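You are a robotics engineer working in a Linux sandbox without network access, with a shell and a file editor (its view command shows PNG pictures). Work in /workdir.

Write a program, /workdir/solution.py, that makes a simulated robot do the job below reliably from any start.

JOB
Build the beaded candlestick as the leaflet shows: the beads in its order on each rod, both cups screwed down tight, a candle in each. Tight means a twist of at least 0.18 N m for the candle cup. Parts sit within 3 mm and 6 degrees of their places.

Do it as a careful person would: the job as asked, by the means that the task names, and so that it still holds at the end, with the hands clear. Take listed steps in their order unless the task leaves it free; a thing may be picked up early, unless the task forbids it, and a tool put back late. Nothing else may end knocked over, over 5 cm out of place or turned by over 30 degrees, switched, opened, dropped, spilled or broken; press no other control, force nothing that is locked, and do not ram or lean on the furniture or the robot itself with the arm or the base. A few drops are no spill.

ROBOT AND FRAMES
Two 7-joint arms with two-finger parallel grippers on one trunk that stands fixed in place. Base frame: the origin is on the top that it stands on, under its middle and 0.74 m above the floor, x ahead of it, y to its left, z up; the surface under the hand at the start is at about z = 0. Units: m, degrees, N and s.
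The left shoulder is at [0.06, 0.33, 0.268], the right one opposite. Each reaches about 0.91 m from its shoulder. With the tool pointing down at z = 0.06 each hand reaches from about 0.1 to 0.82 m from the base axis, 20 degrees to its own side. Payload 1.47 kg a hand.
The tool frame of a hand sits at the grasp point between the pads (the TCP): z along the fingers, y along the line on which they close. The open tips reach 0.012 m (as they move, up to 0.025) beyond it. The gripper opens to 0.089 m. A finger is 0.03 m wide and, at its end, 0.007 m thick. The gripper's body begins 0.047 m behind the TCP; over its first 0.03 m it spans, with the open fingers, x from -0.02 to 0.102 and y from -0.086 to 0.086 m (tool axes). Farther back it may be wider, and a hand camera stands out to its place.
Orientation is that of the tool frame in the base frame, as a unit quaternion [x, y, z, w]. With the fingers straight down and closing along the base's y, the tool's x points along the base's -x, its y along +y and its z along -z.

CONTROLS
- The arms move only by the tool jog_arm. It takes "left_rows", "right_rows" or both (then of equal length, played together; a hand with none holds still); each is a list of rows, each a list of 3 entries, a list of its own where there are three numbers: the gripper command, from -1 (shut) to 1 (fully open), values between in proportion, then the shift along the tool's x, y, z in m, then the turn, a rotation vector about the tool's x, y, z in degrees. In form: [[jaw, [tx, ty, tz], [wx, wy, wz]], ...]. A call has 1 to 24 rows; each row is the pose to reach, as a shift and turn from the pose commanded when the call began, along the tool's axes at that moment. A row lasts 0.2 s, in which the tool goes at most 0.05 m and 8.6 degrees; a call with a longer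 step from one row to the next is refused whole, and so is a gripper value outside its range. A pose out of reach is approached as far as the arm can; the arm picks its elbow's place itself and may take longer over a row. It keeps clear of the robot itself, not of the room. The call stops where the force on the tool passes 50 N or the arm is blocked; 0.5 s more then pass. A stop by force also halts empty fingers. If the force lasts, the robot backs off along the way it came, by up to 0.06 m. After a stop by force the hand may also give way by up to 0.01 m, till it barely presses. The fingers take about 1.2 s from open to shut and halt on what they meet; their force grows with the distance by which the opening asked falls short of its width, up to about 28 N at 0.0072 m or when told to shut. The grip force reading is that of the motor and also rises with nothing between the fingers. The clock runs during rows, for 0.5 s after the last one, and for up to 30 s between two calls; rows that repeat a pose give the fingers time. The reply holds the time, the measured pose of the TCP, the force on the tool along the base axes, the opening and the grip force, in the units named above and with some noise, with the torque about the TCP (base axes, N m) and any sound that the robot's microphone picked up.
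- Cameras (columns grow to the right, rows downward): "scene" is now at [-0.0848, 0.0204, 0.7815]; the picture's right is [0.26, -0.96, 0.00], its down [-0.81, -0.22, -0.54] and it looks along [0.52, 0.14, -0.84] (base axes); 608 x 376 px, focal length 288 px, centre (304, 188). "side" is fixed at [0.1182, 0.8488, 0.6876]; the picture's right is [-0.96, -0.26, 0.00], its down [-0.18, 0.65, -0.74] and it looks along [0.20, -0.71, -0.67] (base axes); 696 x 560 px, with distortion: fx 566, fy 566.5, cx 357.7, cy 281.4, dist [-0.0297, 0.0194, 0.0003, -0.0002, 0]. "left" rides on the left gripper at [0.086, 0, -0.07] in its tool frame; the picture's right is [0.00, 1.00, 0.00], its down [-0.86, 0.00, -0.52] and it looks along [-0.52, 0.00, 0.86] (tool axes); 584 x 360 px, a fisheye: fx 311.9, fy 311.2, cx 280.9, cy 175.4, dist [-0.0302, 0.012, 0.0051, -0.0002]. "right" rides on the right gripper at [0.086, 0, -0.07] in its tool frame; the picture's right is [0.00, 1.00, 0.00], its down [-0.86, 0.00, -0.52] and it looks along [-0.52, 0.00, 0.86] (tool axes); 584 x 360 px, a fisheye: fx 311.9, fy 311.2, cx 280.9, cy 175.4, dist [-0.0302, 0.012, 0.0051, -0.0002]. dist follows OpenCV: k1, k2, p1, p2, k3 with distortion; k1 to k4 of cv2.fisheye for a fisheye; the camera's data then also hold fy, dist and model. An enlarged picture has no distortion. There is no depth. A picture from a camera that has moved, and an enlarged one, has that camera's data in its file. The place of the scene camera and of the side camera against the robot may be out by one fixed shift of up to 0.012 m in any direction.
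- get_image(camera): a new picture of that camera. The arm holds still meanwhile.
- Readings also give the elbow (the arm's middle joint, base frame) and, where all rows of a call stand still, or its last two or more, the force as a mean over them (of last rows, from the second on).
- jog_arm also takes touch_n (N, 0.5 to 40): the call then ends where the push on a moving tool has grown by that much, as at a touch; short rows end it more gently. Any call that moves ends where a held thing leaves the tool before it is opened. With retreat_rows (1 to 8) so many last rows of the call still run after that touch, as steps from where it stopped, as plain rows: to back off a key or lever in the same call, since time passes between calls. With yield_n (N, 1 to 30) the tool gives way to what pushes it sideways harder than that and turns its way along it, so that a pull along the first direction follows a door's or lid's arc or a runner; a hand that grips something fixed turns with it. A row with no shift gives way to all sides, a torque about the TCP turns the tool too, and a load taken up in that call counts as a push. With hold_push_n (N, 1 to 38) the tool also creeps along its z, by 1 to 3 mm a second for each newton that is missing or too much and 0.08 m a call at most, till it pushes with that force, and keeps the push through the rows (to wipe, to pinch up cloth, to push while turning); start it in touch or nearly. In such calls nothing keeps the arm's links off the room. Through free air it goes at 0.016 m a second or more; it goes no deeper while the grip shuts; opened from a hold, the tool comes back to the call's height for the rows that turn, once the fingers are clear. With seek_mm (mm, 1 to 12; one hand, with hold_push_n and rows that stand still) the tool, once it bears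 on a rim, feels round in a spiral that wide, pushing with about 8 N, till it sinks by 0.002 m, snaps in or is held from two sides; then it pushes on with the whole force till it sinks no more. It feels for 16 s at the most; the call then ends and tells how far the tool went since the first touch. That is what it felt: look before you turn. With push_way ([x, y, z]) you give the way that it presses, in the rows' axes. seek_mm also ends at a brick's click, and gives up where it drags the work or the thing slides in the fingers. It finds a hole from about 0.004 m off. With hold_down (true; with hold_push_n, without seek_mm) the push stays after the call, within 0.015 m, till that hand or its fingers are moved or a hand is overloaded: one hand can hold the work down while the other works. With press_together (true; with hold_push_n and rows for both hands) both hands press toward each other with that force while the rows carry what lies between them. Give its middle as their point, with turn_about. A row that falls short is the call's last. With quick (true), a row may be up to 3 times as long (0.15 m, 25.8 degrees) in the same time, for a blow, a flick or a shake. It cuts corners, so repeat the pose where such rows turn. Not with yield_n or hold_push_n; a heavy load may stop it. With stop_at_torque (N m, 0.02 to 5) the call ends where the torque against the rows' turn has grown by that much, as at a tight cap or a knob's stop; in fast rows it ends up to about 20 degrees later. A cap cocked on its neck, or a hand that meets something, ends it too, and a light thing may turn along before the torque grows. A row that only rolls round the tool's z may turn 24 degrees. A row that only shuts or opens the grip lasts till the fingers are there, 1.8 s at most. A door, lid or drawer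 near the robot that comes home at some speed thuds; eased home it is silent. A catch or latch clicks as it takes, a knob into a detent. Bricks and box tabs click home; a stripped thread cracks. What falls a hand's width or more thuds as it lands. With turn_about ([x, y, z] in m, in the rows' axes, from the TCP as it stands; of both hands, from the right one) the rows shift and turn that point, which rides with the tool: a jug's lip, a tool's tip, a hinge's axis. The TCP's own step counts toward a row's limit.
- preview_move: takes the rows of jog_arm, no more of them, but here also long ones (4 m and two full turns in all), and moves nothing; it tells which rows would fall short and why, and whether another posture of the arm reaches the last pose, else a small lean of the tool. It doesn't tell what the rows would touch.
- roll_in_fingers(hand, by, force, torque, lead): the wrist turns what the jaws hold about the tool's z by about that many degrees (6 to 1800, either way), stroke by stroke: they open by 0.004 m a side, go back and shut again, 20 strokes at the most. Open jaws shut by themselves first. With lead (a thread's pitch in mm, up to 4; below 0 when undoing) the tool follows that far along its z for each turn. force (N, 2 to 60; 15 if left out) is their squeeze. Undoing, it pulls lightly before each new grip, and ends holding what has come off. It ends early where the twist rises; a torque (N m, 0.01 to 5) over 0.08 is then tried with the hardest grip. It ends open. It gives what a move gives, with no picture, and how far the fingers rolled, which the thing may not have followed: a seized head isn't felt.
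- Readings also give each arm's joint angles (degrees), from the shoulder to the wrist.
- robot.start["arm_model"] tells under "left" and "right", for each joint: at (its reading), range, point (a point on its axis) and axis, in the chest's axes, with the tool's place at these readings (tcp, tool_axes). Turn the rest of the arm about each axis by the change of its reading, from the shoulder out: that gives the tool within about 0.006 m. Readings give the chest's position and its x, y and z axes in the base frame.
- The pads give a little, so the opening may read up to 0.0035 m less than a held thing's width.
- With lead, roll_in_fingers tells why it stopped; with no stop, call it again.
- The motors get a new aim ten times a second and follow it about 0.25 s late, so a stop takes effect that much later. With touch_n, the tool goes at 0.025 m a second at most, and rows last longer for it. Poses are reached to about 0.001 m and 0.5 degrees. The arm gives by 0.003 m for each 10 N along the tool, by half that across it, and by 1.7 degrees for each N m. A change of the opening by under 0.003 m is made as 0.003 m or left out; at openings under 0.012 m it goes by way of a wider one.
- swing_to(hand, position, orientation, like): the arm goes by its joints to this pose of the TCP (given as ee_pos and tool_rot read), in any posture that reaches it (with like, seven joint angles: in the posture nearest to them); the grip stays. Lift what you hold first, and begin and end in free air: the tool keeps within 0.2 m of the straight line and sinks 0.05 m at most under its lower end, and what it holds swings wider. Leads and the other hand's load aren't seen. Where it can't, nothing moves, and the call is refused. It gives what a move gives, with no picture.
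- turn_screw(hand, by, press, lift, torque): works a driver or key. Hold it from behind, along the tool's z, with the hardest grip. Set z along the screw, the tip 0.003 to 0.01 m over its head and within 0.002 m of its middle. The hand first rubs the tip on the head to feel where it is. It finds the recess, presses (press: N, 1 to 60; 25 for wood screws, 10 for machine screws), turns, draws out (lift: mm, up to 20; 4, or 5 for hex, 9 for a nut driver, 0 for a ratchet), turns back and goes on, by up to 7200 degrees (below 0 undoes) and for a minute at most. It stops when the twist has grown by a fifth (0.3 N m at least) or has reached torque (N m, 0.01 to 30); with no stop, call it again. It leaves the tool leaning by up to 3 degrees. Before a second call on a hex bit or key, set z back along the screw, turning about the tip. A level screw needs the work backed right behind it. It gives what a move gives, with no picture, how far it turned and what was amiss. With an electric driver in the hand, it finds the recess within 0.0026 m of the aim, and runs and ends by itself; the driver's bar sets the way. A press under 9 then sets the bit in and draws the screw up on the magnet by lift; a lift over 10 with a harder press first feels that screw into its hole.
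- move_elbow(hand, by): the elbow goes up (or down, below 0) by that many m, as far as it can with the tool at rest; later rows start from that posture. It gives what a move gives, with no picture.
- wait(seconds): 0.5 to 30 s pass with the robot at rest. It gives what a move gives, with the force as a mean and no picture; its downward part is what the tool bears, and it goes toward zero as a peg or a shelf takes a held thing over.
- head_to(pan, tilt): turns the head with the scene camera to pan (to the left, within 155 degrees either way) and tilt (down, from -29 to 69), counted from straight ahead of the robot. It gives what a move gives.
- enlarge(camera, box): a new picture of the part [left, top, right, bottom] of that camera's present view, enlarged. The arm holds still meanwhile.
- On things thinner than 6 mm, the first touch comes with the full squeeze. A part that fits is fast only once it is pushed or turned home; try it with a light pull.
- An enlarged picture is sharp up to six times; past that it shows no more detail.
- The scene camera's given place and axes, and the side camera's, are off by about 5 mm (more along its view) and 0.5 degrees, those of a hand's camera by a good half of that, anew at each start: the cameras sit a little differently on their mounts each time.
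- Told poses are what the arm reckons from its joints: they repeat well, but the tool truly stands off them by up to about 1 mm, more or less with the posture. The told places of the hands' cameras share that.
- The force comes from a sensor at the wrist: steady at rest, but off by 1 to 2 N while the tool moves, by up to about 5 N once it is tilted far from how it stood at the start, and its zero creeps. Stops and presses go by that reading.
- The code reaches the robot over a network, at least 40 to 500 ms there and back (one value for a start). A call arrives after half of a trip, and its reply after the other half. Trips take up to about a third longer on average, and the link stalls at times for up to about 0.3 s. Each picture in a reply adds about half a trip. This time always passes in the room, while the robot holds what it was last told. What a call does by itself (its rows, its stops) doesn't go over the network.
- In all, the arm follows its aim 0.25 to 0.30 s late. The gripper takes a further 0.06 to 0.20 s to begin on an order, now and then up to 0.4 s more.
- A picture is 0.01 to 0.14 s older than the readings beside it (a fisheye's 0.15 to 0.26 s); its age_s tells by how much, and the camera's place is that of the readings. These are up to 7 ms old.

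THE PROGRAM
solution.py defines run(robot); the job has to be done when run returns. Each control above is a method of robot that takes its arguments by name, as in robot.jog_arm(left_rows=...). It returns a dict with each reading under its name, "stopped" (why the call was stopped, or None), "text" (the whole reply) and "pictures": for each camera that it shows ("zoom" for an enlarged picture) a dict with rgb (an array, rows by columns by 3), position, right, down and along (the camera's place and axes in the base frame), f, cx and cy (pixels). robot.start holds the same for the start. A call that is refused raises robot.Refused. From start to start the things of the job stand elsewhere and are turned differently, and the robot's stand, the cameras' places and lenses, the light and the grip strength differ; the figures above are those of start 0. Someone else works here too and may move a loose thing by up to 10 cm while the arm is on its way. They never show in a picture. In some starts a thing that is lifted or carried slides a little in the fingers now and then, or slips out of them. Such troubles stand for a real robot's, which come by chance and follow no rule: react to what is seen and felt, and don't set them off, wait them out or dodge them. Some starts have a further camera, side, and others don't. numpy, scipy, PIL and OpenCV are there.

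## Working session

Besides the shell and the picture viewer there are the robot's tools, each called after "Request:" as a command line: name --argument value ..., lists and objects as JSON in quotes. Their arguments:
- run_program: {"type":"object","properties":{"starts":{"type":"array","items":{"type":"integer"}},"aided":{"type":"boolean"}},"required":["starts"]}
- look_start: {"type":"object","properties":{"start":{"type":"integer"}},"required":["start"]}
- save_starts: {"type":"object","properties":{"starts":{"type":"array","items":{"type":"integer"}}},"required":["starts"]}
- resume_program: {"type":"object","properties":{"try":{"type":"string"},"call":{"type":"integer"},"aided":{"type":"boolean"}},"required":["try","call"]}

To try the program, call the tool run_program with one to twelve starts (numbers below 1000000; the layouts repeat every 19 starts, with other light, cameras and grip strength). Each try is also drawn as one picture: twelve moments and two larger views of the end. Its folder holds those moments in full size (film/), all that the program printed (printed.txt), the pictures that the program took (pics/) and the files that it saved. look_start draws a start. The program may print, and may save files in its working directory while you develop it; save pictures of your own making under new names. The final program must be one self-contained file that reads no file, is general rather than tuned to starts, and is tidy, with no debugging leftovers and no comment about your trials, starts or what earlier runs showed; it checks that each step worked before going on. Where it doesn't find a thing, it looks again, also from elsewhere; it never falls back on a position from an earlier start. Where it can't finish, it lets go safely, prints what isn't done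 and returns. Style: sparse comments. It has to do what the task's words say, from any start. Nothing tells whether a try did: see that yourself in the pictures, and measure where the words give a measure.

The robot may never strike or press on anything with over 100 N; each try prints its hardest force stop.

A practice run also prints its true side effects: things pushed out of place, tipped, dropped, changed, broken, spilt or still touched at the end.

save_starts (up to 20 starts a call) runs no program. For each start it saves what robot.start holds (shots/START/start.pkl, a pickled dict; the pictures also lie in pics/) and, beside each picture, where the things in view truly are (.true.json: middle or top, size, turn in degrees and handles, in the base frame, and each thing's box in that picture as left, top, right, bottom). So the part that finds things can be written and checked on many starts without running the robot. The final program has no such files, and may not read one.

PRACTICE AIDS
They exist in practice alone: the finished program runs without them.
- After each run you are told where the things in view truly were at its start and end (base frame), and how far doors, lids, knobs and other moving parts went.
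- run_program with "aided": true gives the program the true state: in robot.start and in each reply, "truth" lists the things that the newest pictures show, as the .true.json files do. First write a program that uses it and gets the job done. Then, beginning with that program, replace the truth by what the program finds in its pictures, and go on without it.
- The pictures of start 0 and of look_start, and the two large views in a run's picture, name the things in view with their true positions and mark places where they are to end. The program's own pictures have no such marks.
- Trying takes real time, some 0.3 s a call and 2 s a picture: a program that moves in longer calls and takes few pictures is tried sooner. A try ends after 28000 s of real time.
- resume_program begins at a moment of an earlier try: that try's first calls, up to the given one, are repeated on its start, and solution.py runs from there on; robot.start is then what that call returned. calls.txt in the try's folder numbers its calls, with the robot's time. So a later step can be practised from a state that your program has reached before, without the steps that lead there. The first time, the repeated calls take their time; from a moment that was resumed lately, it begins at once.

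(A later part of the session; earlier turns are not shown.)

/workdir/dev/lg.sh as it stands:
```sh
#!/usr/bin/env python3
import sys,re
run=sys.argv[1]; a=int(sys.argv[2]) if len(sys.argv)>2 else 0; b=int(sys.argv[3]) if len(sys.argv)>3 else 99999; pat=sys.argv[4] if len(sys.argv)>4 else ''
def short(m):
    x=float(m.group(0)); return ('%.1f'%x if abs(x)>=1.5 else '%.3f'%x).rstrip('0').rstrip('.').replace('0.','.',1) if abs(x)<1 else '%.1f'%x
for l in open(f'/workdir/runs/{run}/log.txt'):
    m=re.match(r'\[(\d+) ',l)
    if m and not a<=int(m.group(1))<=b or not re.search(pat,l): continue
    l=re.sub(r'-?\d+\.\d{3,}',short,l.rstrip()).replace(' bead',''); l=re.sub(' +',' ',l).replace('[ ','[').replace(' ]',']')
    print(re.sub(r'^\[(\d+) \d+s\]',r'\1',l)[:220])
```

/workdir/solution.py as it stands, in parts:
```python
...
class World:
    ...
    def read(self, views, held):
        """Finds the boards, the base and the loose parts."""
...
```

View /workdir/view/m.png

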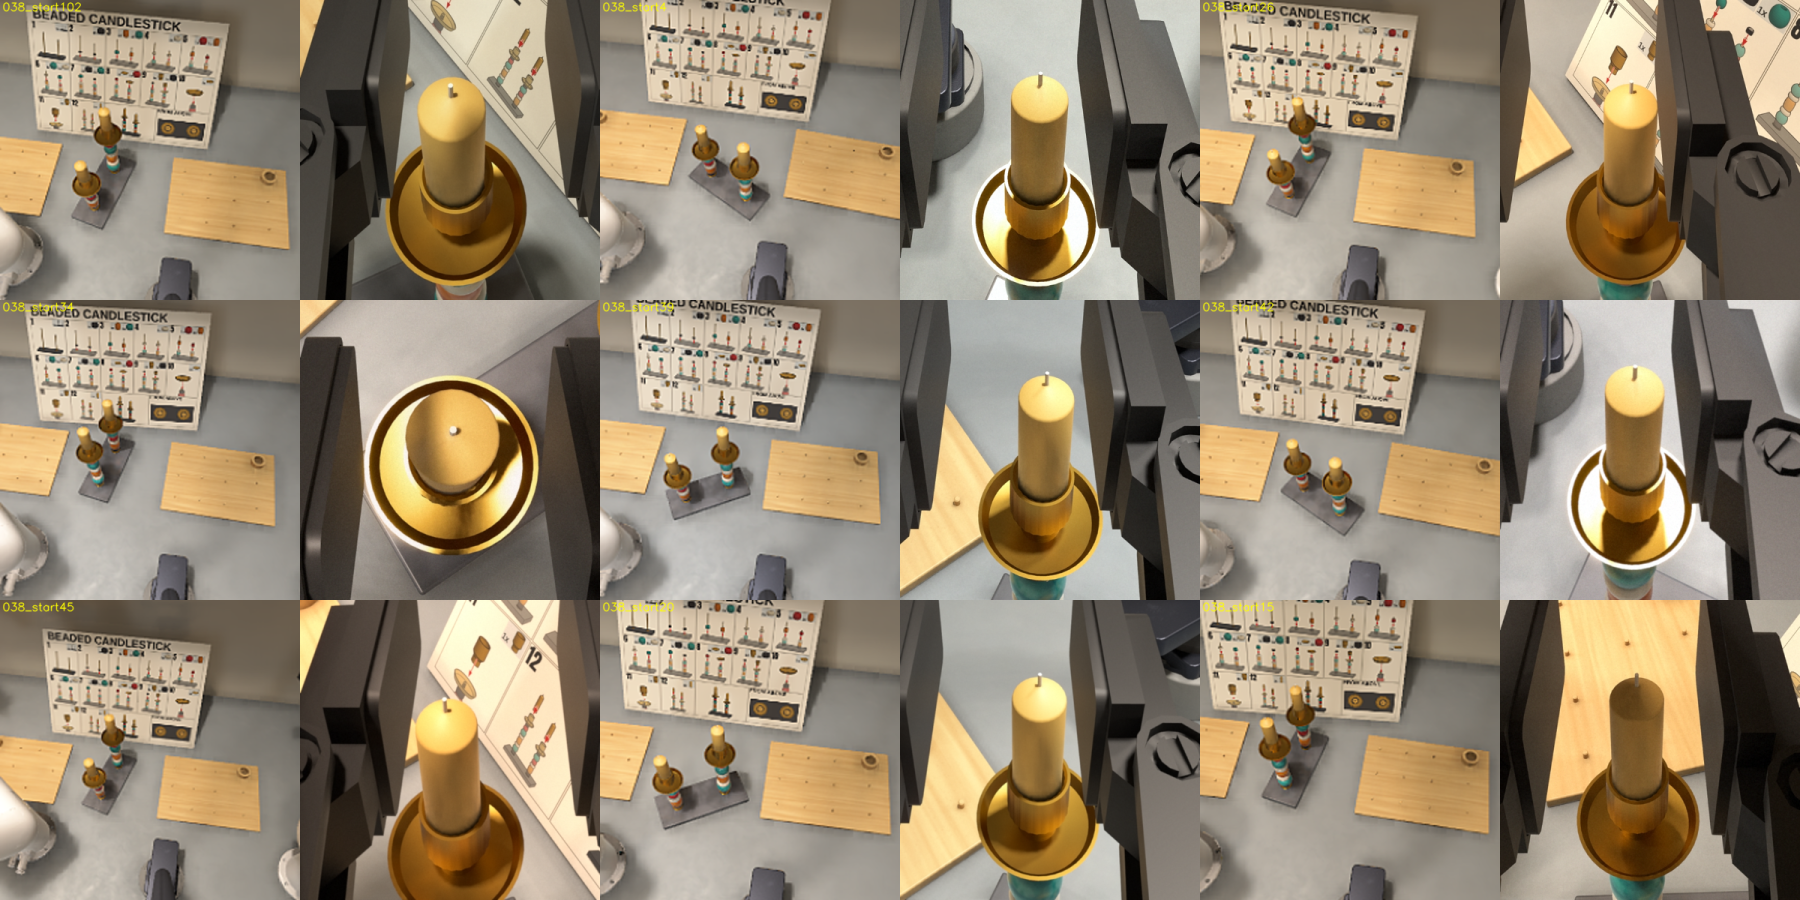

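```bash
cd /workdir; export OMP_NUM_THREADS=1 OPENBLAS_NUM_THREADS=1; cat dev/t72.py; echo ------; cat dev/t73.py; echo -----; cat dev/cd.py; dev/lg.sh 038_start102 745 1200 | cut -c1-170 | head -150
```

```text
"""Collects every candle's close look, in-hand looks and confirm look."""
from cap import *
import glob
out=[]
runs=[r.split('/')[-1] for r in sorted(glob.glob('/workdir/runs/0[23]*')) if os.path.exists(r+'/cap.pkl') and r.split('/')[-1][:3] in('026','028','030','031','033','036')]
for run in runs:
    try: c=Cap(run)
    except Exception as e: print(run,e); continue
    for n,i,a,k in c.items:
        if n=='locate_closely': kind=a[0][1]['kind'][1]
        elif n=='locate_held': kind=a[0][1]['kind'][1]
        elif n=='locate_upright': kind=a[0][1] if a[0][0]=='Kind' else None
        else: continue
        if kind!='candle': continue
        d=c.dec(a); views=d[1]
        enc=[]
        for v in views:
            w=dict(v.__dict__); w['cache']={}; w['rgb']=c.C[v.index][2]['pictures']['zoom']['rgb']; w['open']=cv2.imencode('.png',v.open)[1].tobytes(); enc.append(w)
        out.append((run,n,i,a,enc))
    del c
pickle.dump(out,open('/workdir/dev/candles.pkl','wb')); print(len(out),collections.Counter(o[1] for o in out) if (collections:=__import__('collections')) else 0)
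------
from cd import *
ims=[]
for it in load():
    if it[1]=='locate_upright':
        k,views,at,span=dec(it); im=crop(views[-1],at+0.033*UP,0.022); cv2.putText(im,it[0].replace('_start','_')+' %d'%it[2],(2,12),0,0.42,(0,255,255),1,cv2.LINE_AA); ims.append(im)
mont(ims,'/workdir/view/m.png',12,150)
-----
from cap import *
def load():
    out=[]; c=Cap.__new__(Cap)
    for run,n,i,a,enc in pickle.load(open('/workdir/dev/candles.pkl','rb')):
        out.append((run,n,i,a,enc))
    return out
def dec(item):
    run,n,i,a,enc=item; c=Cap.__new__(Cap); views=[]
    for w in enc:
        v=View.__new__(View); v.__dict__.update(w); v.cache={}
        v.rgb=cv2.imdecode(np.frombuffer(w['rgb'],np.uint8),1)[...,::-1].copy(); v.open=cv2.imdecode(np.frombuffer(w['open'],np.uint8),0); views.append(v)
    return [c.dec(a[0]),views]+[c.dec(b) for b in a[2:]]
def crop(v,at,size,px=150):
    u=v.project(at); h=size*v.scale(at)
    M=np.array([[px/2/h,0,px/2-u[0]*px/2/h],[0,px/2/h,px/2-u[1]*px/2/h]])
    return cv2.warpAffine(cv2.GaussianBlur(v.rgb,(0,0),max(0.01,0.4*h*2/px)),M,(px,px))[...,::-1].copy()
746 enter [-.509 -.046 7.4] [2.3 -0.8 -0.1]
747 lower False [-.752 -.181 18.8] [1. -2.6 0.6] fall .001
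751 confirm [-.361 .565 -1.4] 0.82 0.91
751 grasp candle left at [.099 .008 .011] [-1 .001 .021] cost 0.93 z [-.518 0 -.856] False
758 wick -0.34 other end 0.00
758 SABOTAGE
758 seen candle [.104 .007 0.01] [1. -.006 .003] d [4.9 -.759 -1.2] edges 0.64 colour 0.95
760 down [.024 .04 -.166] [-0.5 -0.5 -1.4] hold [.013 -0. .015] [.866 -0. -0.5]
761 grip .021 [-0.5 -0.4 -0.7]
777 TROUBLE a candle was moved to get at it
817 survey tips [array([.283, .16, .172]), array([.186, .186, .136])] 1 weak []
817 grasp candle right at [.137 .101 .037] [0. 0. 1.] cost 0.20 z [-.542 .542 -.643] True
824 wick -0.38 other end 0.00
824 SABOTAGE
824 seen candle [.14 .101 .041] [0. 0. 1.] d [2.5 .087 3.8] edges 0.82 colour 0.95
826 down [.439 .066 .225] [-0.6 0.1 -0.5] hold [-.014 0. .021] [.766 0. -.643]
827 grip .021 [-0.3 0.2 -0.8]
831 aim hold [-13.8 .024 20.0] [.766 .001 -.642] 0.69 mouth [.284 0.16 .182] [.814 -.223 -.261] 0.67
833 aim hold [-13.9 -.003 20.1] [.766 .001 -.642] 0.69 mouth [.284 .16 .181] [.844 .01 -1.6] 0.68
833 held wick -.378
833 TROUBLE the candle is held wick down
834 TROUBLE the candle can't go on as it is held
888 survey tips [array([.283, .161, .172]), array([.186 , .186, .136])] 1 weak []
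888 grasp candle right at [.421 -.137 .012] [.495 .868 .032] cost 0.58 z [.331 .579 -.745] False
894 wick 0.00 other end -0.29
894 seen candle [.422 -.136 .01] [.503 .864 -.003] d [.989 .681 -1.4] edges 0.66 colour 0.95
896 down [-.239 -.023 -.175] [-1.1 0.4 -0.9] hold [.024 0. .009] [-.866 -0. 0.5]
897 grip .021 [-1.4 0.2 -0.8]
907 TROUBLE a candle was moved to get at it
946 survey tips [array([.283, .16, .172]), array([.186, .186, .136])] 1 weak []
946 grasp candle left at [.416 -.139 .011] [1 -.002 .028] cost 0.71 z [-.146 0 -.989] True
947 TROUBLE no clear way for the arm
947 grasp candle right at [.416 -.139 .011] [1 -.002 .028] cost 1.13 z [.201 -0 -.98] False
953 wick 0.00 other end -0.38
953 seen candle [.418 -.14 .01] [1 -.001 .014] d [1.5 -.308 -1.1] edges 0.75 colour 0.95
955 down [-.586 -.128 .28] [-0.7 0.5 -0.3] hold [.022 0. .016] [-1. -0. 0.]
956 grip .021 [-0.8 0.4 -0.3]
963 TROUBLE a candle was moved to get at it
1002 survey tips [array([.284, .163, .172]), array([.187, .188 , .136])] 1 weak []
1002 grasp candle left at [.419 -.139 .011] [1 .004 .021] cost 0.71 z [-.153 -.001 -.988] True
1003 TROUBLE no clear way for the arm
1003 grasp candle right at [.419 -.139 .011] [1 .004 .021] cost 1.13 z [.194 .001 -.981] False
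1009 wick 0.00 other end -0.37
1009 seen candle [.42 -.139 .011] [1 -.001 .015] d [.494 -.649 -.704] edges 0.75 colour 0.95
1011 down [.719 .068 -.093] [-0.8 0.4 -0.2] hold [.022 0. .013] [-.985 -0. .174]
1012 grip .021 [-0.8 0.9 0.7]
1018 TROUBLE a candle was moved to get at it
1058 survey tips [array([.283 , .16, .172]), array([.186, .185, .136])] 1 weak []
1058 grasp candle left at [.419 -.139 .011] [1. .004 .002] cost 0.82 z [.002 0. -1.] True
1059 TROUBLE no clear way for the arm
1098 survey tips [array([.284, .163, .172]), array([.187, .188, .136])] 1 weak []
1098 grasp candle left at [.419 -.139 .011] [1. .004 .001] cost 1.22 z [.001 0. -1.] False
1109 wick 0.00 other end -0.39
1109 seen candle [.419 -.14 .01] [1. -0 .006] d [-.561 -1.1 -.225] edges 0.77 colour 0.95
1111 down [-.314 .475 .119] [-0.1 -0.3 -1.2] hold [.018 0. .016] [-1. -0. 0.]
1112 grip .021 [-0.1 -0.4 -1.2]
1119 TROUBLE a candle was moved to get at it
1157 survey tips [array([.283, .16, .172]), array([.186, .186 , .136])] 1 weak []
1157 grasp candle left at [.139 .102 .011] [-1 -.001 .018] cost 0.73 z [.156 0 -.988] True
1165 wick 0.38 other end 0.00
1165 seen candle [.139 .101 .011] [-1. .004 .005] d [-.664 -1.3 .309] edges 0.75 colour 0.95
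1167 down [-.417 .263 .443] [-0.3 -0.1 -1.] hold [-.01 -0. .019] [.985 0. -.174]
1168 grip .021 [-0.3 -0.1 -1.1]
1178 aim hold [-10.6 -.009 20.7] [.984 .001 -0.18] 0.60 mouth [.284 .16 .183] [.998 -.177 .026] 0.49
1180 aim hold [-11.0 .006 21.2] [.985 .001 -.173] 0.56 mouth [.284 .16 .182] [1.4 .04 -.718] 0.67
1180 held wick .266
1183 enter [-.389 -.361 8.2] [0.6 -1. 0.2]
1184 lower False [-.089 -.061 19.5] [0.5 -1.2 0.1] fall .001
1188 confirm [-.446 .761 -1.0] 0.58 0.90
1190 END t 3170.6
```

```bash
cd /workdir; export OMP_NUM_THREADS=1 OPENBLAS_NUM_THREADS=1; cp dev/candles.pkl dev/candles_old.pkl; sed -i "s/in('026','028','030','031','033','036')/in('038',)/" dev/t72.py; cd dev; timeout 550 python3 t72.py && python3 t73.py
```

```text
101 Counter({'locate_held': 48, 'locate_closely': 35, 'locate_upright': 18})
```

View /workdir/view/m.png

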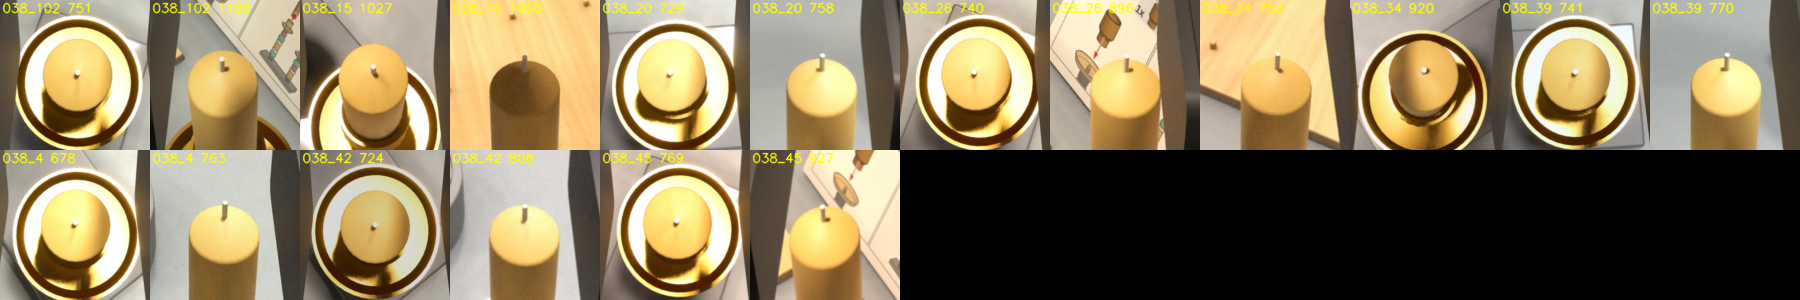

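```bash
cd /workdir; python3 dev/final.py; grep -n "note\|truth\|open(" solution.py; wc solution.py; python3 -c "import ast;ast.parse(open('solution.py').read())"; cp solution.py /tmp/solution_final2.py; rm -rf /tmp/src_final2; cp -r src /tmp/src_final2; df -h /workdir | tail -1
```

```text
undefined set()
2406 lines; longest 130
  2406  15211 123539 solution.py
/dev/vda        252G   12G   70G  15% /
```

Request:
run_program --starts '[109,110,111,112,113,114,115,116,117]' --aided false

```text
start 109: the program ran to its end; ended at 2209 s after 713 calls; force stops 0; side effects: none; picture: runs/039_start109/film.png
truly, at the start (base frame, m): candlestick base middle [0.216, 0.155, 0.086], turned 121.0 degrees; spacer bead middle [0.264, 0.383, 0.015], turned 76.0 degrees; round bead middle [0.285, -0.027, 0.021], turned -45.0 degrees; disc bead middle [0.347, 0.468, 0.015], turned 125.0 degrees; barrel bead middle [0.206, -0.051, 0.023], turned 43.0 degrees; disc bead middle [0.31, 0.401, 0.015], turned -176.0 degrees; round bead middle [0.337, -0.258, 0.013], turned 4.0 degrees; small bead middle [0.348, 0.307, 0.019], turned 101.0 degrees; spacer bead middle [0.367, -0.054, 0.015], turned -37.0 degrees; drip dish middle [0.2, 0.568, 0.011], turned -164.0 degrees; beeswax candle middle [0.357, 0.55, 0.047], turned 176.0 degrees; spacer bead middle [0.42, 0.545, 0.006], turned -27.0 degrees; barrel bead middle [0.275, -0.098, 0.023], turned 7.0 degrees; disc bead middle [0.364, 0.364, 0.015], turned -146.0 degrees; small bead middle [0.15, 0.308, 0.011], turned 108.0 degrees; round bead middle [0.26, 0.284, 0.012], turned -48.0 degrees
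truly, at the end (base frame, m): candlestick base middle [0.22, 0.163, 0.086], turned 118.0 degrees; spacer bead middle [0.244, 0.12, 0.154], turned 14.0 degrees; round bead middle [0.197, 0.207, 0.1], turned -83.0 degrees; disc bead middle [0.244, 0.119, 0.059], turned 58.0 degrees; barrel bead middle [0.244, 0.12, 0.079], turned 58.0 degrees; disc bead middle [0.244, 0.119, 0.099], turned 154.0 degrees; round bead middle [0.245, 0.12, 0.041], turned -37.0 degrees; small bead middle [0.197, 0.208, 0.078], turned -12.0 degrees; spacer bead middle [0.196, 0.207, 0.023], turned -14.0 degrees; drip dish middle [0.197, 0.208, 0.129], turned 179.0 degrees; beeswax candle middle [0.197, 0.207, 0.18], turned 129.0 degrees; spacer bead middle [0.197, 0.207, 0.118], turned 177.0 degrees; barrel bead middle [0.197, 0.207, 0.043], turned 5.0 degrees; disc bead middle [0.196, 0.207, 0.063], turned 131.0 degrees; small bead middle [0.244, 0.12, 0.138], turned -1.0 degrees; round bead middle [0.244, 0.119, 0.117], turned -98.0 degrees
The tall rod is done; its cup stood a twist of 0.32 N m.
The short rod is done; its cup stood a twist of 0.35 N m.

start 110: the program ran to its end; ended at 2198 s after 730 calls; force stops 0; side effects: none; picture: runs/039_start110/film.png
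truly, at the start (base frame, m): candlestick base middle [0.291, 0.17, 0.086], turned -9.0 degrees; spacer bead middle [0.36, 0.604, 0.006], turned 76.0 degrees; round bead middle [0.262, 0.01, 0.021], turned -132.0 degrees; disc bead middle [0.355, 0.444, 0.015], turned -90.0 degrees; barrel bead middle [0.268, -0.035, 0.023], turned 165.0 degrees; disc bead middle [0.234, 0.406, 0.015], turned 18.0 degrees; round bead middle [0.109, 0.001, 0.012], turned -64.0 degrees; small bead middle [0.282, 0.386, 0.019], turned -166.0 degrees; spacer bead middle [0.365, 0.017, 0.015], turned -57.0 degrees; drip dish middle [0.216, 0.54, 0.014], turned -65.0 degrees; beeswax candle middle [0.146, 0.386, 0.01], turned 90.0 degrees; spacer bead middle [0.389, 0.305, 0.015], turned 95.0 degrees; barrel bead middle [0.288, -0.093, 0.023], turned -52.0 degrees; disc bead middle [0.374, 0.379, 0.015], turned 4.0 degrees; small bead middle [0.21, 0.262, 0.01], turned -134.0 degrees; round bead middle [0.324, 0.34, 0.021], turned -117.0 degrees
truly, at the end (base frame, m): candlestick base middle [0.292, 0.178, 0.086], turned -11.0 degrees; spacer bead middle [0.34, 0.168, 0.023], turned -13.0 degrees; round bead middle [0.34, 0.168, 0.1], turned 19.0 degrees; disc bead middle [0.243, 0.188, 0.059], turned -165.0 degrees; barrel bead middle [0.243, 0.188, 0.079], turned -140.0 degrees; disc bead middle [0.242, 0.188, 0.099], turned 1.0 degrees; round bead middle [0.243, 0.188, 0.041], turned -21.0 degrees; small bead middle [0.34, 0.168, 0.078], turned 133.0 degrees; spacer bead middle [0.243, 0.189, 0.154], turned -43.0 degrees; drip dish middle [0.34, 0.169, 0.129], turned -141.0 degrees; beeswax candle middle [0.243, 0.187, 0.216], turned -93.0 degrees; spacer bead middle [0.242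, 0.188, 0.023], turned -30.0 degrees; barrel bead middle [0.34, 0.169, 0.043], turned -68.0 degrees; disc bead middle [0.341, 0.168, 0.063], turned -61.0 degrees; small bead middle [0.243, 0.188, 0.138], turned -167.0 degrees; round bead middle [0.243, 0.188, 0.117], turned -134.0 degrees
The tall rod is done; its cup stood a twist of 0.35 N m.
The short rod is done; its cup stood a twist of 0.29 N m.

start 111: the program ran to its end; ended at 2146 s after 779 calls; force stops 0; side effects: none; picture: runs/039_start111/film.png
truly, at the start (base frame, m): candlestick base middle [0.182, 0.145, 0.086], turned 2.0 degrees; spacer bead middle [0.222, 0.514, 0.015], turned -6.0 degrees; round bead middle [0.164, -0.031, 0.021], turned 139.0 degrees; disc bead middle [0.292, 0.566, 0.011], turned -179.0 degrees; barrel bead middle [0.192, -0.09, 0.023], turned -134.0 degrees; disc bead middle [0.198, 0.404, 0.015], turned 46.0 degrees; round bead middle [0.388, -0.139, 0.012], turned 20.0 degrees; small bead middle [0.285, 0.357, 0.019], turned 165.0 degrees; spacer bead middle [0.305, 0.0, 0.015], turned -90.0 degrees; drip dish middle [0.158, 0.525, 0.014], turned -144.0 degrees; beeswax candle middle [0.245, 0.611, 0.011], turned -180.0 degrees; spacer bead middle [0.175, 0.353, 0.015], turned 140.0 degrees; barrel bead middle [0.153, 0.014, 0.023], turned 85.0 degrees; disc bead middle [0.319, 0.476, 0.015], turned 115.0 degrees; small bead middle [0.206, 0.309, 0.019], turned 179.0 degrees; round bead middle [0.245, 0.33, 0.021], turned -90.0 degrees
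truly, at the end (base frame, m): candlestick base middle [0.184, 0.148, 0.086], turned 0.0 degrees; spacer bead middle [0.233, 0.149, 0.023], turned -95.0 degrees; round bead middle [0.134, 0.149, 0.117], turned 142.0 degrees; disc bead middle [0.134, 0.148, 0.059], turned 149.0 degrees; barrel bead middle [0.233, 0.148, 0.043], turned -162.0 degrees; disc bead middle [0.134, 0.148, 0.099], turned -17.0 degrees; round bead middle [0.134, 0.148, 0.041], turned 48.0 degrees; small bead middle [0.234, 0.149, 0.078], turned 108.0 degrees; spacer bead middle [0.134, 0.148, 0.023], turned -67.0 degrees; drip dish middle [0.233, 0.148, 0.129], turned 89.0 degrees; beeswax candle middle [0.133, 0.148, 0.216], turned 151.0 degrees; spacer bead middle [0.134, 0.149, 0.154], turned 106.0 degrees; barrel bead middle [0.134, 0.148, 0.079], turned 106.0 degrees; disc bead middle [0.233, 0.149, 0.063], turned 54.0 degrees; small bead middle [0.134, 0.149, 0.138], turned -149.0 degrees; round bead middle [0.233, 0.149, 0.1], turned -92.0 degrees
The tall rod is done; its cup stood a twist of 0.30 N m.
The short rod is done; its cup stood a twist of 0.24 N m.

start 112: the program ran to its end; ended at 2591 s after 871 calls; force stops 0; side effects: none; picture: runs/039_start112/film.png
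truly, at the start (base frame, m): candlestick base middle [0.354, 0.16, 0.086], turned 127.0 degrees; spacer bead middle [0.256, 0.44, 0.015], turned -55.0 degrees; round bead middle [0.259, -0.068, 0.021], turned -47.0 degrees; disc bead middle [0.408, 0.303, 0.015], turned -77.0 degrees; barrel bead middle [0.285, -0.114, 0.023], turned -90.0 degrees; disc bead middle [0.447, 0.54, 0.011], turned -155.0 degrees; round bead middle [0.371, -0.188, 0.021], turned 64.0 degrees; small bead middle [0.333, 0.358, 0.019], turned 97.0 degrees; spacer bead middle [0.436, -0.029, 0.015], turned 25.0 degrees; drip dish middle [0.287, 0.518, 0.014], turned -90.0 degrees; beeswax candle middle [0.418, 0.411, 0.047], turned 68.0 degrees; spacer bead middle [0.408, 0.373, 0.015], turned 172.0 degrees; barrel bead middle [0.322, -0.105, 0.023], turned 95.0 degrees; disc bead middle [0.35, 0.424, 0.015], turned 45.0 degrees; small bead middle [0.267, 0.305, 0.019], turned -17.0 degrees; round bead middle [0.353, 0.246, 0.014], turned 44.0 degrees
truly, at the end (base frame, m): candlestick base middle [0.358, 0.161, 0.086], turned 125.0 degrees; spacer bead middle [0.387, 0.12, 0.154], turned -176.0 degrees; round bead middle [0.387, 0.12, 0.041], turned -167.0 degrees; disc bead middle [0.329, 0.201, 0.063], turned -90.0 degrees; barrel bead middle [0.387, 0.12, 0.079], turned -68.0 degrees; disc bead middle [0.387, 0.12, 0.099], turned 62.0 degrees; round bead middle [0.33, 0.201, 0.1], turned 34.0 degrees; small bead middle [0.33, 0.202, 0.078], turned 80.0 degrees; spacer bead middle [0.33, 0.202, 0.118], turned 42.0 degrees; drip dish middle [0.387, 0.12, 0.165], turned 160.0 degrees; beeswax candle middle [0.386, 0.12, 0.216], turned 75.0 degrees; spacer bead middle [0.386,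 0.12, 0.023], turned 122.0 degrees; barrel bead middle [0.329, 0.202, 0.043], turned 116.0 degrees; disc bead middle [0.387, 0.12, 0.059], turned 7.0 degrees; small bead middle [0.387, 0.12, 0.138], turned -24.0 degrees; round bead middle [0.387, 0.12, 0.117], turned 145.0 degrees
The tall rod is done; its cup stood a twist of 0.30 N m.
The short rod is done; its cup stood a twist of 0.30 N m.

start 113: the program ran to its end; ended at 2328 s after 816 calls; force stops 0; side effects: none; picture: runs/039_start113/film.png
truly, at the start (base frame, m): candlestick base middle [0.229, 0.152, 0.086], turned 153.0 degrees; spacer bead middle [0.417, 0.507, 0.006], turned 131.0 degrees; round bead middle [0.202, -0.042, 0.021], turned -69.0 degrees; disc bead middle [0.355, 0.394, 0.015], turned -90.0 degrees; barrel bead middle [0.233, -0.125, 0.023], turned 60.0 degrees; disc bead middle [0.388, 0.355, 0.015], turned -177.0 degrees; round bead middle [0.362, -0.132, 0.021], turned -9.0 degrees; small bead middle [0.402, 0.418, 0.01], turned -43.0 degrees; spacer bead middle [0.383, -0.279, 0.015], turned 176.0 degrees; drip dish middle [0.197, 0.467, 0.013], turned 81.0 degrees; beeswax candle middle [0.304, 0.556, 0.01], turned 0.0 degrees; spacer bead middle [0.215, 0.331, 0.015], turned -108.0 degrees; barrel bead middle [0.333, -0.061, 0.023], turned 32.0 degrees; disc bead middle [0.385, 0.289, 0.015], turned 7.0 degrees; small bead middle [0.251, 0.269, 0.019], turned -54.0 degrees; round bead middle [0.295, 0.28, 0.021], turned -90.0 degrees
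truly, at the end (base frame, m): candlestick base middle [0.23, 0.153, 0.086], turned 153.0 degrees; spacer bead middle [0.274, 0.131, 0.154], turned 53.0 degrees; round bead middle [0.275, 0.131, 0.041], turned -135.0 degrees; disc bead middle [0.186, 0.176, 0.063], turned -170.0 degrees; barrel bead middle [0.186, 0.176, 0.043], turned 7.0 degrees; disc bead middle [0.275, 0.13, 0.059], turned 120.0 degrees; round bead middle [0.275, 0.131, 0.117], turned -178.0 degrees; small bead middle [0.275, 0.131, 0.138], turned -120.0 degrees; spacer bead middle [0.274, 0.131, 0.023], turned -139.0 degrees; drip dish middle [0.186, 0.176, 0.129], turned -24.0 degrees; beeswax candle middle [0.275, 0.13, 0.216], turned 174.0 degrees; spacer bead middle [0.186, 0.176, 0.118], turned -112.0 degrees; barrel bead middle [0.275, 0.13, 0.079], turned 57.0 degrees; disc bead middle [0.274, 0.131, 0.099], turned -4.0 degrees; small bead middle [0.186, 0.175, 0.078], turned -4.0 degrees; round bead middle [0.186, 0.176, 0.1], turned -110.0 degrees
The tall rod is done; its cup stood a twist of 0.28 N m.
The short rod is done; its cup stood a twist of 0.26 N m.

start 114: the program ran to its end; ended at 2092 s after 760 calls; force stops 0; side effects: none; picture: runs/039_start114/film.png
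truly, at the start (base frame, m): candlestick base middle [0.345, 0.081, 0.086], turned -11.0 degrees; spacer bead middle [0.335, 0.394, 0.015], turned -90.0 degrees; round bead middle [0.31, -0.084, 0.021], turned 176.0 degrees; disc bead middle [0.282, 0.374, 0.006], turned -123.0 degrees; barrel bead middle [0.308, -0.03, 0.023], turned -108.0 degrees; disc bead middle [0.47, 0.341, 0.015], turned 117.0 degrees; round bead middle [0.438, -0.062, 0.021], turned 83.0 degrees; small bead middle [0.455, 0.28, 0.019], turned -90.0 degrees; spacer bead middle [0.418, -0.193, 0.015], turned -84.0 degrees; drip dish middle [0.324, 0.508, 0.014], turned -54.0 degrees; beeswax candle middle [0.471, 0.442, 0.047], turned -79.0 degrees; spacer bead middle [0.324, 0.32, 0.015], turned 2.0 degrees; barrel bead middle [0.367, -0.11, 0.023], turned 93.0 degrees; disc bead middle [0.437, 0.396, 0.015], turned 20.0 degrees; small bead middle [0.352, 0.218, 0.01], turned 21.0 degrees; round bead middle [0.428, 0.182, 0.012], turned 80.0 degrees
truly, at the end (base frame, m): candlestick base middle [0.348, 0.087, 0.086], turned -12.0 degrees; spacer bead middle [0.397, 0.077, 0.023], turned -94.0 degrees; round bead middle [0.299, 0.098, 0.117], turned -158.0 degrees; disc bead middle [0.299, 0.097, 0.099], turned 175.0 degrees; barrel bead middle [0.299, 0.097, 0.079], turned -61.0 degrees; disc bead middle [0.299, 0.097, 0.059], turned 96.0 degrees; round bead middle [0.398, 0.077, 0.1], turned 99.0 degrees; small bead middle [0.398, 0.077, 0.078], turned -157.0 degrees; spacer bead middle [0.3, 0.097, 0.023], turned -51.0 degrees; drip dish middle [0.299, 0.098, 0.165], turned -167.0 degrees; beeswax candle middle [0.397, 0.077, 0.18], turned -135.0 degrees; spacer bead middle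 [0.299, 0.098, 0.154], turned -22.0 degrees; barrel bead middle [0.397, 0.077, 0.043], turned 115.0 degrees; disc bead middle [0.397, 0.077, 0.063], turned -40.0 degrees; small bead middle [0.299, 0.098, 0.138], turned 8.0 degrees; round bead middle [0.3, 0.097, 0.041], turned 56.0 degrees
The tall rod is done; its cup stood a twist of 0.33 N m.
The short rod is done; its cup stood a twist of 0.34 N m.

start 115: the program ran to its end; ended at 2189 s after 756 calls; force stops 0; side effects: none; picture: runs/039_start115/film.png
truly, at the start (base frame, m): candlestick base middle [0.222, 0.148, 0.086], turned 121.0 degrees; spacer bead middle [0.312, 0.569, 0.009], turned 31.0 degrees; round bead middle [0.205, 0.004, 0.021], turned 123.0 degrees; disc bead middle [0.387, 0.464, 0.015], turned 115.0 degrees; barrel bead middle [0.18, -0.099, 0.011], turned -100.0 degrees; disc bead middle [0.283, 0.424, 0.015], turned 57.0 degrees; round bead middle [0.441, -0.087, 0.012], turned 167.0 degrees; small bead middle [0.357, 0.614, 0.011], turned -172.0 degrees; spacer bead middle [0.336, -0.022, 0.015], turned 140.0 degrees; drip dish middle [0.237, 0.566, 0.011], turned -74.0 degrees; beeswax candle middle [0.205, 0.437, 0.047], turned 4.0 degrees; spacer bead middle [0.344, 0.454, 0.015], turned -114.0 degrees; barrel bead middle [0.295, -0.057, 0.023], turned -90.0 degrees; disc bead middle [0.192, 0.312, 0.011], turned 157.0 degrees; small bead middle [0.334, 0.241, 0.01], turned -79.0 degrees; round bead middle [0.271, 0.282, 0.012], turned 87.0 degrees
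truly, at the end (base frame, m): candlestick base middle [0.221, 0.156, 0.086], turned 120.0 degrees; spacer bead middle [0.247, 0.112, 0.154], turned -11.0 degrees; round bead middle [0.196, 0.199, 0.1], turned 176.0 degrees; disc bead middle [0.196, 0.199, 0.063], turned 32.0 degrees; barrel bead middle [0.246, 0.112, 0.079], turned 177.0 degrees; disc bead middle [0.246, 0.113, 0.059], turned 10.0 degrees; round bead middle [0.246, 0.113, 0.041], turned -122.0 degrees; small bead middle [0.196, 0.198, 0.078], turned -96.0 degrees; spacer bead middle [0.246, 0.112, 0.023], turned 126.0 degrees; drip dish middle [0.246, 0.112, 0.165], turned -108.0 degrees; beeswax candle middle [0.195, 0.199, 0.18], turned 31.0 degrees; spacer bead middle [0.196, 0.199, 0.118], turned 88.0 degrees; barrel bead middle [0.196, 0.199, 0.043], turned -103.0 degrees; disc bead middle [0.246, 0.113, 0.099], turned 93.0 degrees; small bead middle [0.246, 0.112, 0.138], turned -75.0 degrees; round bead middle [0.246, 0.113, 0.117], turned 52.0 degrees
The tall rod is done; its cup stood a twist of 0.29 N m.
The short rod is done; its cup stood a twist of 0.29 N m.

start 116: the program ran to its end; ended at 5 s after 6 calls; force stops 0; side effects: none; picture: runs/039_start116/film.png
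truly, at the start (base frame, m): candlestick base middle [0.222, 0.17, 0.086], turned 172.0 degrees; spacer bead middle [0.247, 0.462, 0.015], turned -17.0 degrees; round bead middle [0.235, 0.02, 0.021], turned 176.0 degrees; disc bead middle [0.312, 0.53, 0.015], turned -149.0 degrees; barrel bead middle [0.225, -0.083, 0.023], turned 12.0 degrees; disc bead middle [0.351, 0.371, 0.015], turned 167.0 degrees; round bead middle [0.372, -0.137, 0.021], turned 43.0 degrees; small bead middle [0.355, 0.482, 0.019], turned 8.0 degrees; spacer bead middle [0.321, -0.228, 0.015], turned -155.0 degrees; drip dish middle [0.224, 0.541, 0.014], turned -57.0 degrees; beeswax candle middle [0.202, 0.415, 0.047], turned -85.0 degrees; spacer bead middle [0.371, 0.302, 0.015], turned 96.0 degrees; barrel bead middle [0.224, -0.029, 0.023], turned 53.0 degrees; disc bead middle [0.296, 0.443, 0.015], turned -126.0 degrees; small bead middle [0.316, 0.268, 0.01], turned -40.0 degrees; round bead middle [0.295, 0.33, 0.021], turned -90.0 degrees
truly, at the end (base frame, m): candlestick base middle [0.222, 0.17, 0.086], turned 172.0 degrees; spacer bead middle [0.247, 0.462, 0.015], turned -17.0 degrees; round bead middle [0.235, 0.02, 0.021], turned 176.0 degrees; disc bead middle [0.312, 0.53, 0.015], turned -149.0 degrees; barrel bead middle [0.225, -0.083, 0.023], turned 12.0 degrees; disc bead middle [0.351, 0.371, 0.015], turned 167.0 degrees; round bead middle [0.372, -0.137, 0.021], turned 43.0 degrees; small bead middle [0.355, 0.482, 0.019], turned 8.0 degrees; spacer bead middle [0.321, -0.228, 0.015], turned -155.0 degrees; drip dish middle [0.224, 0.541, 0.014], turned -57.0 degrees; beeswax candle middle [0.202, 0.415, 0.047], turned -85.0 degrees; spacer bead middle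 [0.371, 0.302, 0.015], turned 96.0 degrees; barrel bead middle [0.224, -0.029, 0.023], turned 53.0 degrees; disc bead middle [0.296, 0.443, 0.015], turned -126.0 degrees; small bead middle [0.316, 0.268, 0.01], turned -40.0 degrees; round bead middle [0.295, 0.33, 0.021], turned -90.0 degrees
Stopped: the walls weren't found
The tall rod is not done: spacer bead, round bead, disc bead, barrel bead, disc bead, round bead, small bead, spacer bead, dish, cup, candle
The short rod is not done: spacer bead, barrel bead, disc bead, small bead, round bead, spacer bead, dish, cup, candle

start 117: the program ran to its end; ended at 1827 s after 653 calls; force stops 0; side effects: none; picture: runs/039_start117/film.png
truly, at the start (base frame, m): candlestick base middle [0.347, 0.151, 0.086], turned 145.0 degrees; spacer bead middle [0.449, 0.464, 0.01], turned -80.0 degrees; round bead middle [0.213, -0.028, 0.012], turned 125.0 degrees; disc bead middle [0.405, 0.394, 0.015], turned -90.0 degrees; barrel bead middle [0.287, -0.122, 0.023], turned 124.0 degrees; disc bead middle [0.293, 0.298, 0.015], turned -54.0 degrees; round bead middle [0.426, -0.11, 0.021], turned -139.0 degrees; small bead middle [0.423, 0.352, 0.019], turned -141.0 degrees; spacer bead middle [0.224, -0.186, 0.006], turned 23.0 degrees; drip dish middle [0.287, 0.468, 0.014], turned -90.0 degrees; beeswax candle middle [0.411, 0.468, 0.047], turned -90.0 degrees; spacer bead middle [0.296, 0.35, 0.015], turned 29.0 degrees; barrel bead middle [0.375, -0.125, 0.023], turned 168.0 degrees; disc bead middle [0.335, 0.382, 0.015], turned -177.0 degrees; small bead middle [0.213, 0.278, 0.01], turned -127.0 degrees; round bead middle [0.375, 0.284, 0.021], turned -69.0 degrees
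truly, at the end (base frame, m): candlestick base middle [0.35, 0.155, 0.086], turned 145.0 degrees; spacer bead middle [0.39, 0.126, 0.154], turned -48.0 degrees; round bead middle [0.391, 0.126, 0.041], turned -148.0 degrees; disc bead middle [0.391, 0.126, 0.059], turned -146.0 degrees; barrel bead middle [0.309, 0.183, 0.043], turned 81.0 degrees; disc bead middle [0.391, 0.126, 0.099], turned -89.0 degrees; round bead middle [0.39, 0.125, 0.117], turned -110.0 degrees; small bead middle [0.391, 0.125, 0.138], turned -151.0 degrees; spacer bead middle [0.309, 0.183, 0.118], turned 53.0 degrees; drip dish middle [0.309, 0.183, 0.129], turned 177.0 degrees; beeswax candle middle [0.39, 0.125, 0.216], turned -123.0 degrees; spacer bead middle [0.309, 0.184, 0.023], turned 11.0 degrees; barrel bead middle [0.39, 0.126, 0.079], turned -169.0 degrees; disc bead middle [0.309, 0.184, 0.063], turned 151.0 degrees; small bead middle [0.308, 0.184, 0.078], turned -124.0 degrees; round bead middle [0.309, 0.183, 0.1], turned -82.0 degrees
The tall rod is done; its cup stood a twist of 0.33 N m.
The short rod is done; its cup stood a twist of 0.35 N m.
```

```bash
cd /workdir; ls runs/039_start116 runs/039_start116/pics; cat runs/039_start116/calls.txt; grep -n "walls" solution.py; wc -l src/*
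```

```text
runs/039_start116:
calls.txt
film
film.png
pics
printed.txt
solution.py

runs/039_start116/pics:
000_left.json
000_left.png
000_right.json
000_right.png
000_scene.json
000_scene.png
000_side.json
000_side.png
002_zoom.json
002_zoom.png
004_zoom.json
004_zoom.png
007_zoom.json
007_zoom.png
1 1.2 s head_to
2 1.4 s enlarge
3 3.0 s head_to
4 3.2 s enlarge
5 5.1 s head_to
6 5.3 s enlarge
249:    """The walls, the shelf over the back of the table and the leaflet's stand, placed by its front edge's middle."""
307:        walls = (self.room.gap(moving[..., :3]) - moving[..., 3]).min(1) - drift - 0.015
309:            walls, (moving[..., 2] - moving[..., 3]).min(1) - 0.05,
1842:        raise Trouble("the walls weren't found")
    15 src/00_head.py
    91 src/10_kin.py
   309 src/20_space.py
   228 src/30_view.py
   126 src/40_shapes.py
   380 src/45_find.py
   137 src/50_rig.py
   128 src/55_world.py
   258 src/60_plan.py
   754 src/70_job.py
  2426 total
```

```bash
cd /workdir; cat src/55_world.py
```

```text
# ---------------------------------------------------------------- what stands on the table

TALL, SHORT = 0, 1
ROD_NAMES = ("tall", "short")
LEAFLET_ORDER = ((SPACER, ROUND, DISC, BARREL, DISC, ROUND, SMALL, SPACER, DISH, CUP),
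                 (SPACER, BARREL, DISC, SMALL, ROUND, SPACER, DISH, CUP))
TIP_HEIGHTS, FIRST_SEAT, CUP_ENTRY, THREAD_DEGREES = (0.172, 0.136), 0.017, 0.002, 2100
PEGS = list(product((-0.06, 0, 0.06), (-0.1, -0.043, 0.014))) + [(0.008, 0.088), (-0.058, 0.088)]
RING = (0.066, 0.088)


class Stand:
    """The base plate with its two rods and what is on them; tight holds the twist that each cup has stood."""

    def __init__(self):
        self.stacks, self.tips = ([], []), []
        self.turned, self.tight, self.tried = [0, 0], [0.0, 0.0], []

    def reluctance(self, hand, R):
        """What a hand's pose at the candlestick costs for being like those already tried in this step."""
        return sum(0.8 + 4 * (np.trace(R.T @ before.R) > 2.6) for before in self.tried if before.hand == hand)

    def stand_on(self, plate, way):
        self.tips = [plate.world((way * x, 0), z) for x, z in zip((0.05, -0.05), TIP_HEIGHTS)]

    @property
    def plate(self):
        along = self.tips[TALL] - self.tips[SHORT]
        return Slab(np.mean(self.tips, 0)[:2], math.atan2(along[1], along[0]), PLATE_HALF, PLATE_TOP)

    def seats(self, rod):
        """The height of each part's bottom, and of the next one's."""
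        seats = [FIRST_SEAT]
        for kind in self.stacks[rod]:
            if kind is CUP and not self.tight[rod]:
                seats[-1] = np.interp(self.turned[rod], (0, THREAD_DEGREES), (TIP_HEIGHTS[rod] - CUP_ENTRY, seats[-1]))
            seats.append(seats[-1] + {DISH: 0.005, CUP: 0.015}.get(kind, kind.height))
        return seats

    def parts(self, rod):
        return [Part(kind, np.r_[self.tips[rod][:2], seat - kind.bottom], UP)
                for kind, seat in zip(self.stacks[rod], self.seats(rod))]

    def mouth(self, rod):
        """Where the next part's bottom enters: the rod's tip or the cup's rim."""
        if CUP in self.stacks[rod]:
            return self.parts(rod)[self.stacks[rod].index(CUP)].at + CUP.top * UP
        return self.tips[rod]

    def landmark(self, rod):
        """The shape by which the mouth is found, and its place."""
        if CUP in self.stacks[rod]:
            return CUP, self.mouth(rod) - CUP.top * UP
        bare = TIP_HEIGHTS[rod] - self.seats(rod)[-1]
        return next(end for end in ROD_ENDS if -end.bottom < bare), self.tips[rod]

    def balls(self, rod):
        tip = self.tips[rod]
        shaft = np.linspace(tip - 0.003 * UP, tip * (1, 1, 0), 50)
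        collar = tip * (1, 1, 0) + circles((0.011, FIRST_SEAT), 16)[0]
        return np.vstack([as_balls(shaft, 0.003), as_balls(collar, 0)] + [part.balls for part in self.parts(rod)])

    @property
    def top(self):
        return max([TIP_HEIGHTS[TALL]] + [part.at[2] + part.kind.top for rod in (TALL, SHORT) for part in self.parts(rod)[-1:]])

    def support(self, views):
        """How well the pictures show the rods' ends and the uppermost parts where they are thought to be."""
        shifts, total = grid(0.004, 0.001), 0.0
        for rod in (TALL, SHORT):
            for shape, at in [self.landmark(rod)] + [(part.kind, part.at) for part in self.parts(rod)[-1:]]:
                total += pose_scores(shape, views, at + shifts, UP + 0 * shifts, 0.0006)[1].max()
        return total


class World:
    def __init__(self, room):
        self.room, self.stand, self.boards, self.parts, self.surveys = room, Stand(), [], [], 0
        self.vacant, self.board_shifts = [], [0, 0]

    @property
    def slabs(self):
        return self.boards + ([self.stand.plate] if self.stand.tips else [])

    def on_board(self, k, spots):
        return self.boards[k].world(np.multiply(spots, (1, 1 if k else -1)), BOARD_TOP)

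    def things(self, but=None):
        """Balls round everything on the table."""
        balls = [part.balls for part in self.parts if part is not but]
        balls += [as_balls(slab.rim(0.005)[0] - 0.003 * UP, 0) for slab in self.slabs]
        ring = circles([(0.017, 0.016), (0.012, 0.016), (0.017, 0.008)], 22)[0]
        for k in range(len(self.boards)):
            balls += [as_balls(self.on_board(k, PEGS) + 0.004 * UP, 0.0025), as_balls(self.on_board(k, RING) + ring, 0.0005)]
        balls += [self.stand.balls(rod) for rod in range(len(self.stand.tips))]
        return np.vstack(balls + [np.zeros((0, 4))])

    def headroom(self):
        """Large balls over wherever the rods may be, to keep the swings above them."""
        middle = self.stand.plate.middle if self.stand.tips else (0.3, 0.13)
        return as_balls(grid(0.1, 0.05) + np.r_[middle, self.stand.top - 0.055], 0.055)

    def read(self, views, held):
        """Finds the boards, the base and the loose parts."""
        self.boards = sorted(slab_guesses(views, BOARD_HALF, BOARD_TOP, [], 2), key=lambda board: board.middle[1])
        options = []
        for plate, way in product(slab_guesses(views, PLATE_HALF, PLATE_TOP, self.boards, 2), (1, -1)):
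            self.stand.stand_on(plate, way)
            options.append((self.stand.support(views) + 2 * plate.score, self.stand.tips))
        self.stand.tips = max(options, key=lambda option: option[0])[1]
        free = self.room.gap(TABLE) > 0.005
        for foot in ((0, 0, 0), *SHOULDER.values()):
            free &= np.linalg.norm((TABLE - foot)[..., :2], axis=-1) > 0.066
        for rod, tip in enumerate(self.stand.tips):
            free &= np.linalg.norm((TABLE - tip)[..., :2], axis=-1) > 0.018
            for view, part in product(views, self.stand.parts(rod)):
                view.hide(part.at + 1.1 * part.kind.hull)
        used = self.stand.stacks[TALL] + self.stand.stacks[SHORT] + held
        wanted = {kind: kind.count - used.count(kind) for kind in KINDS}
        before, self.parts = self.parts, find_parts(views, self.slabs, free, wanted, self.vacant)
        for (i, part), old in product(enumerate(self.parts), before):
            apart = np.linalg.norm(part.at - old.at)
            if apart < 0.003 and old.seen_closely and old.kind is part.kind:
                self.parts[i] = old
            elif apart < 0.01:
                part.failed = old.failed
```

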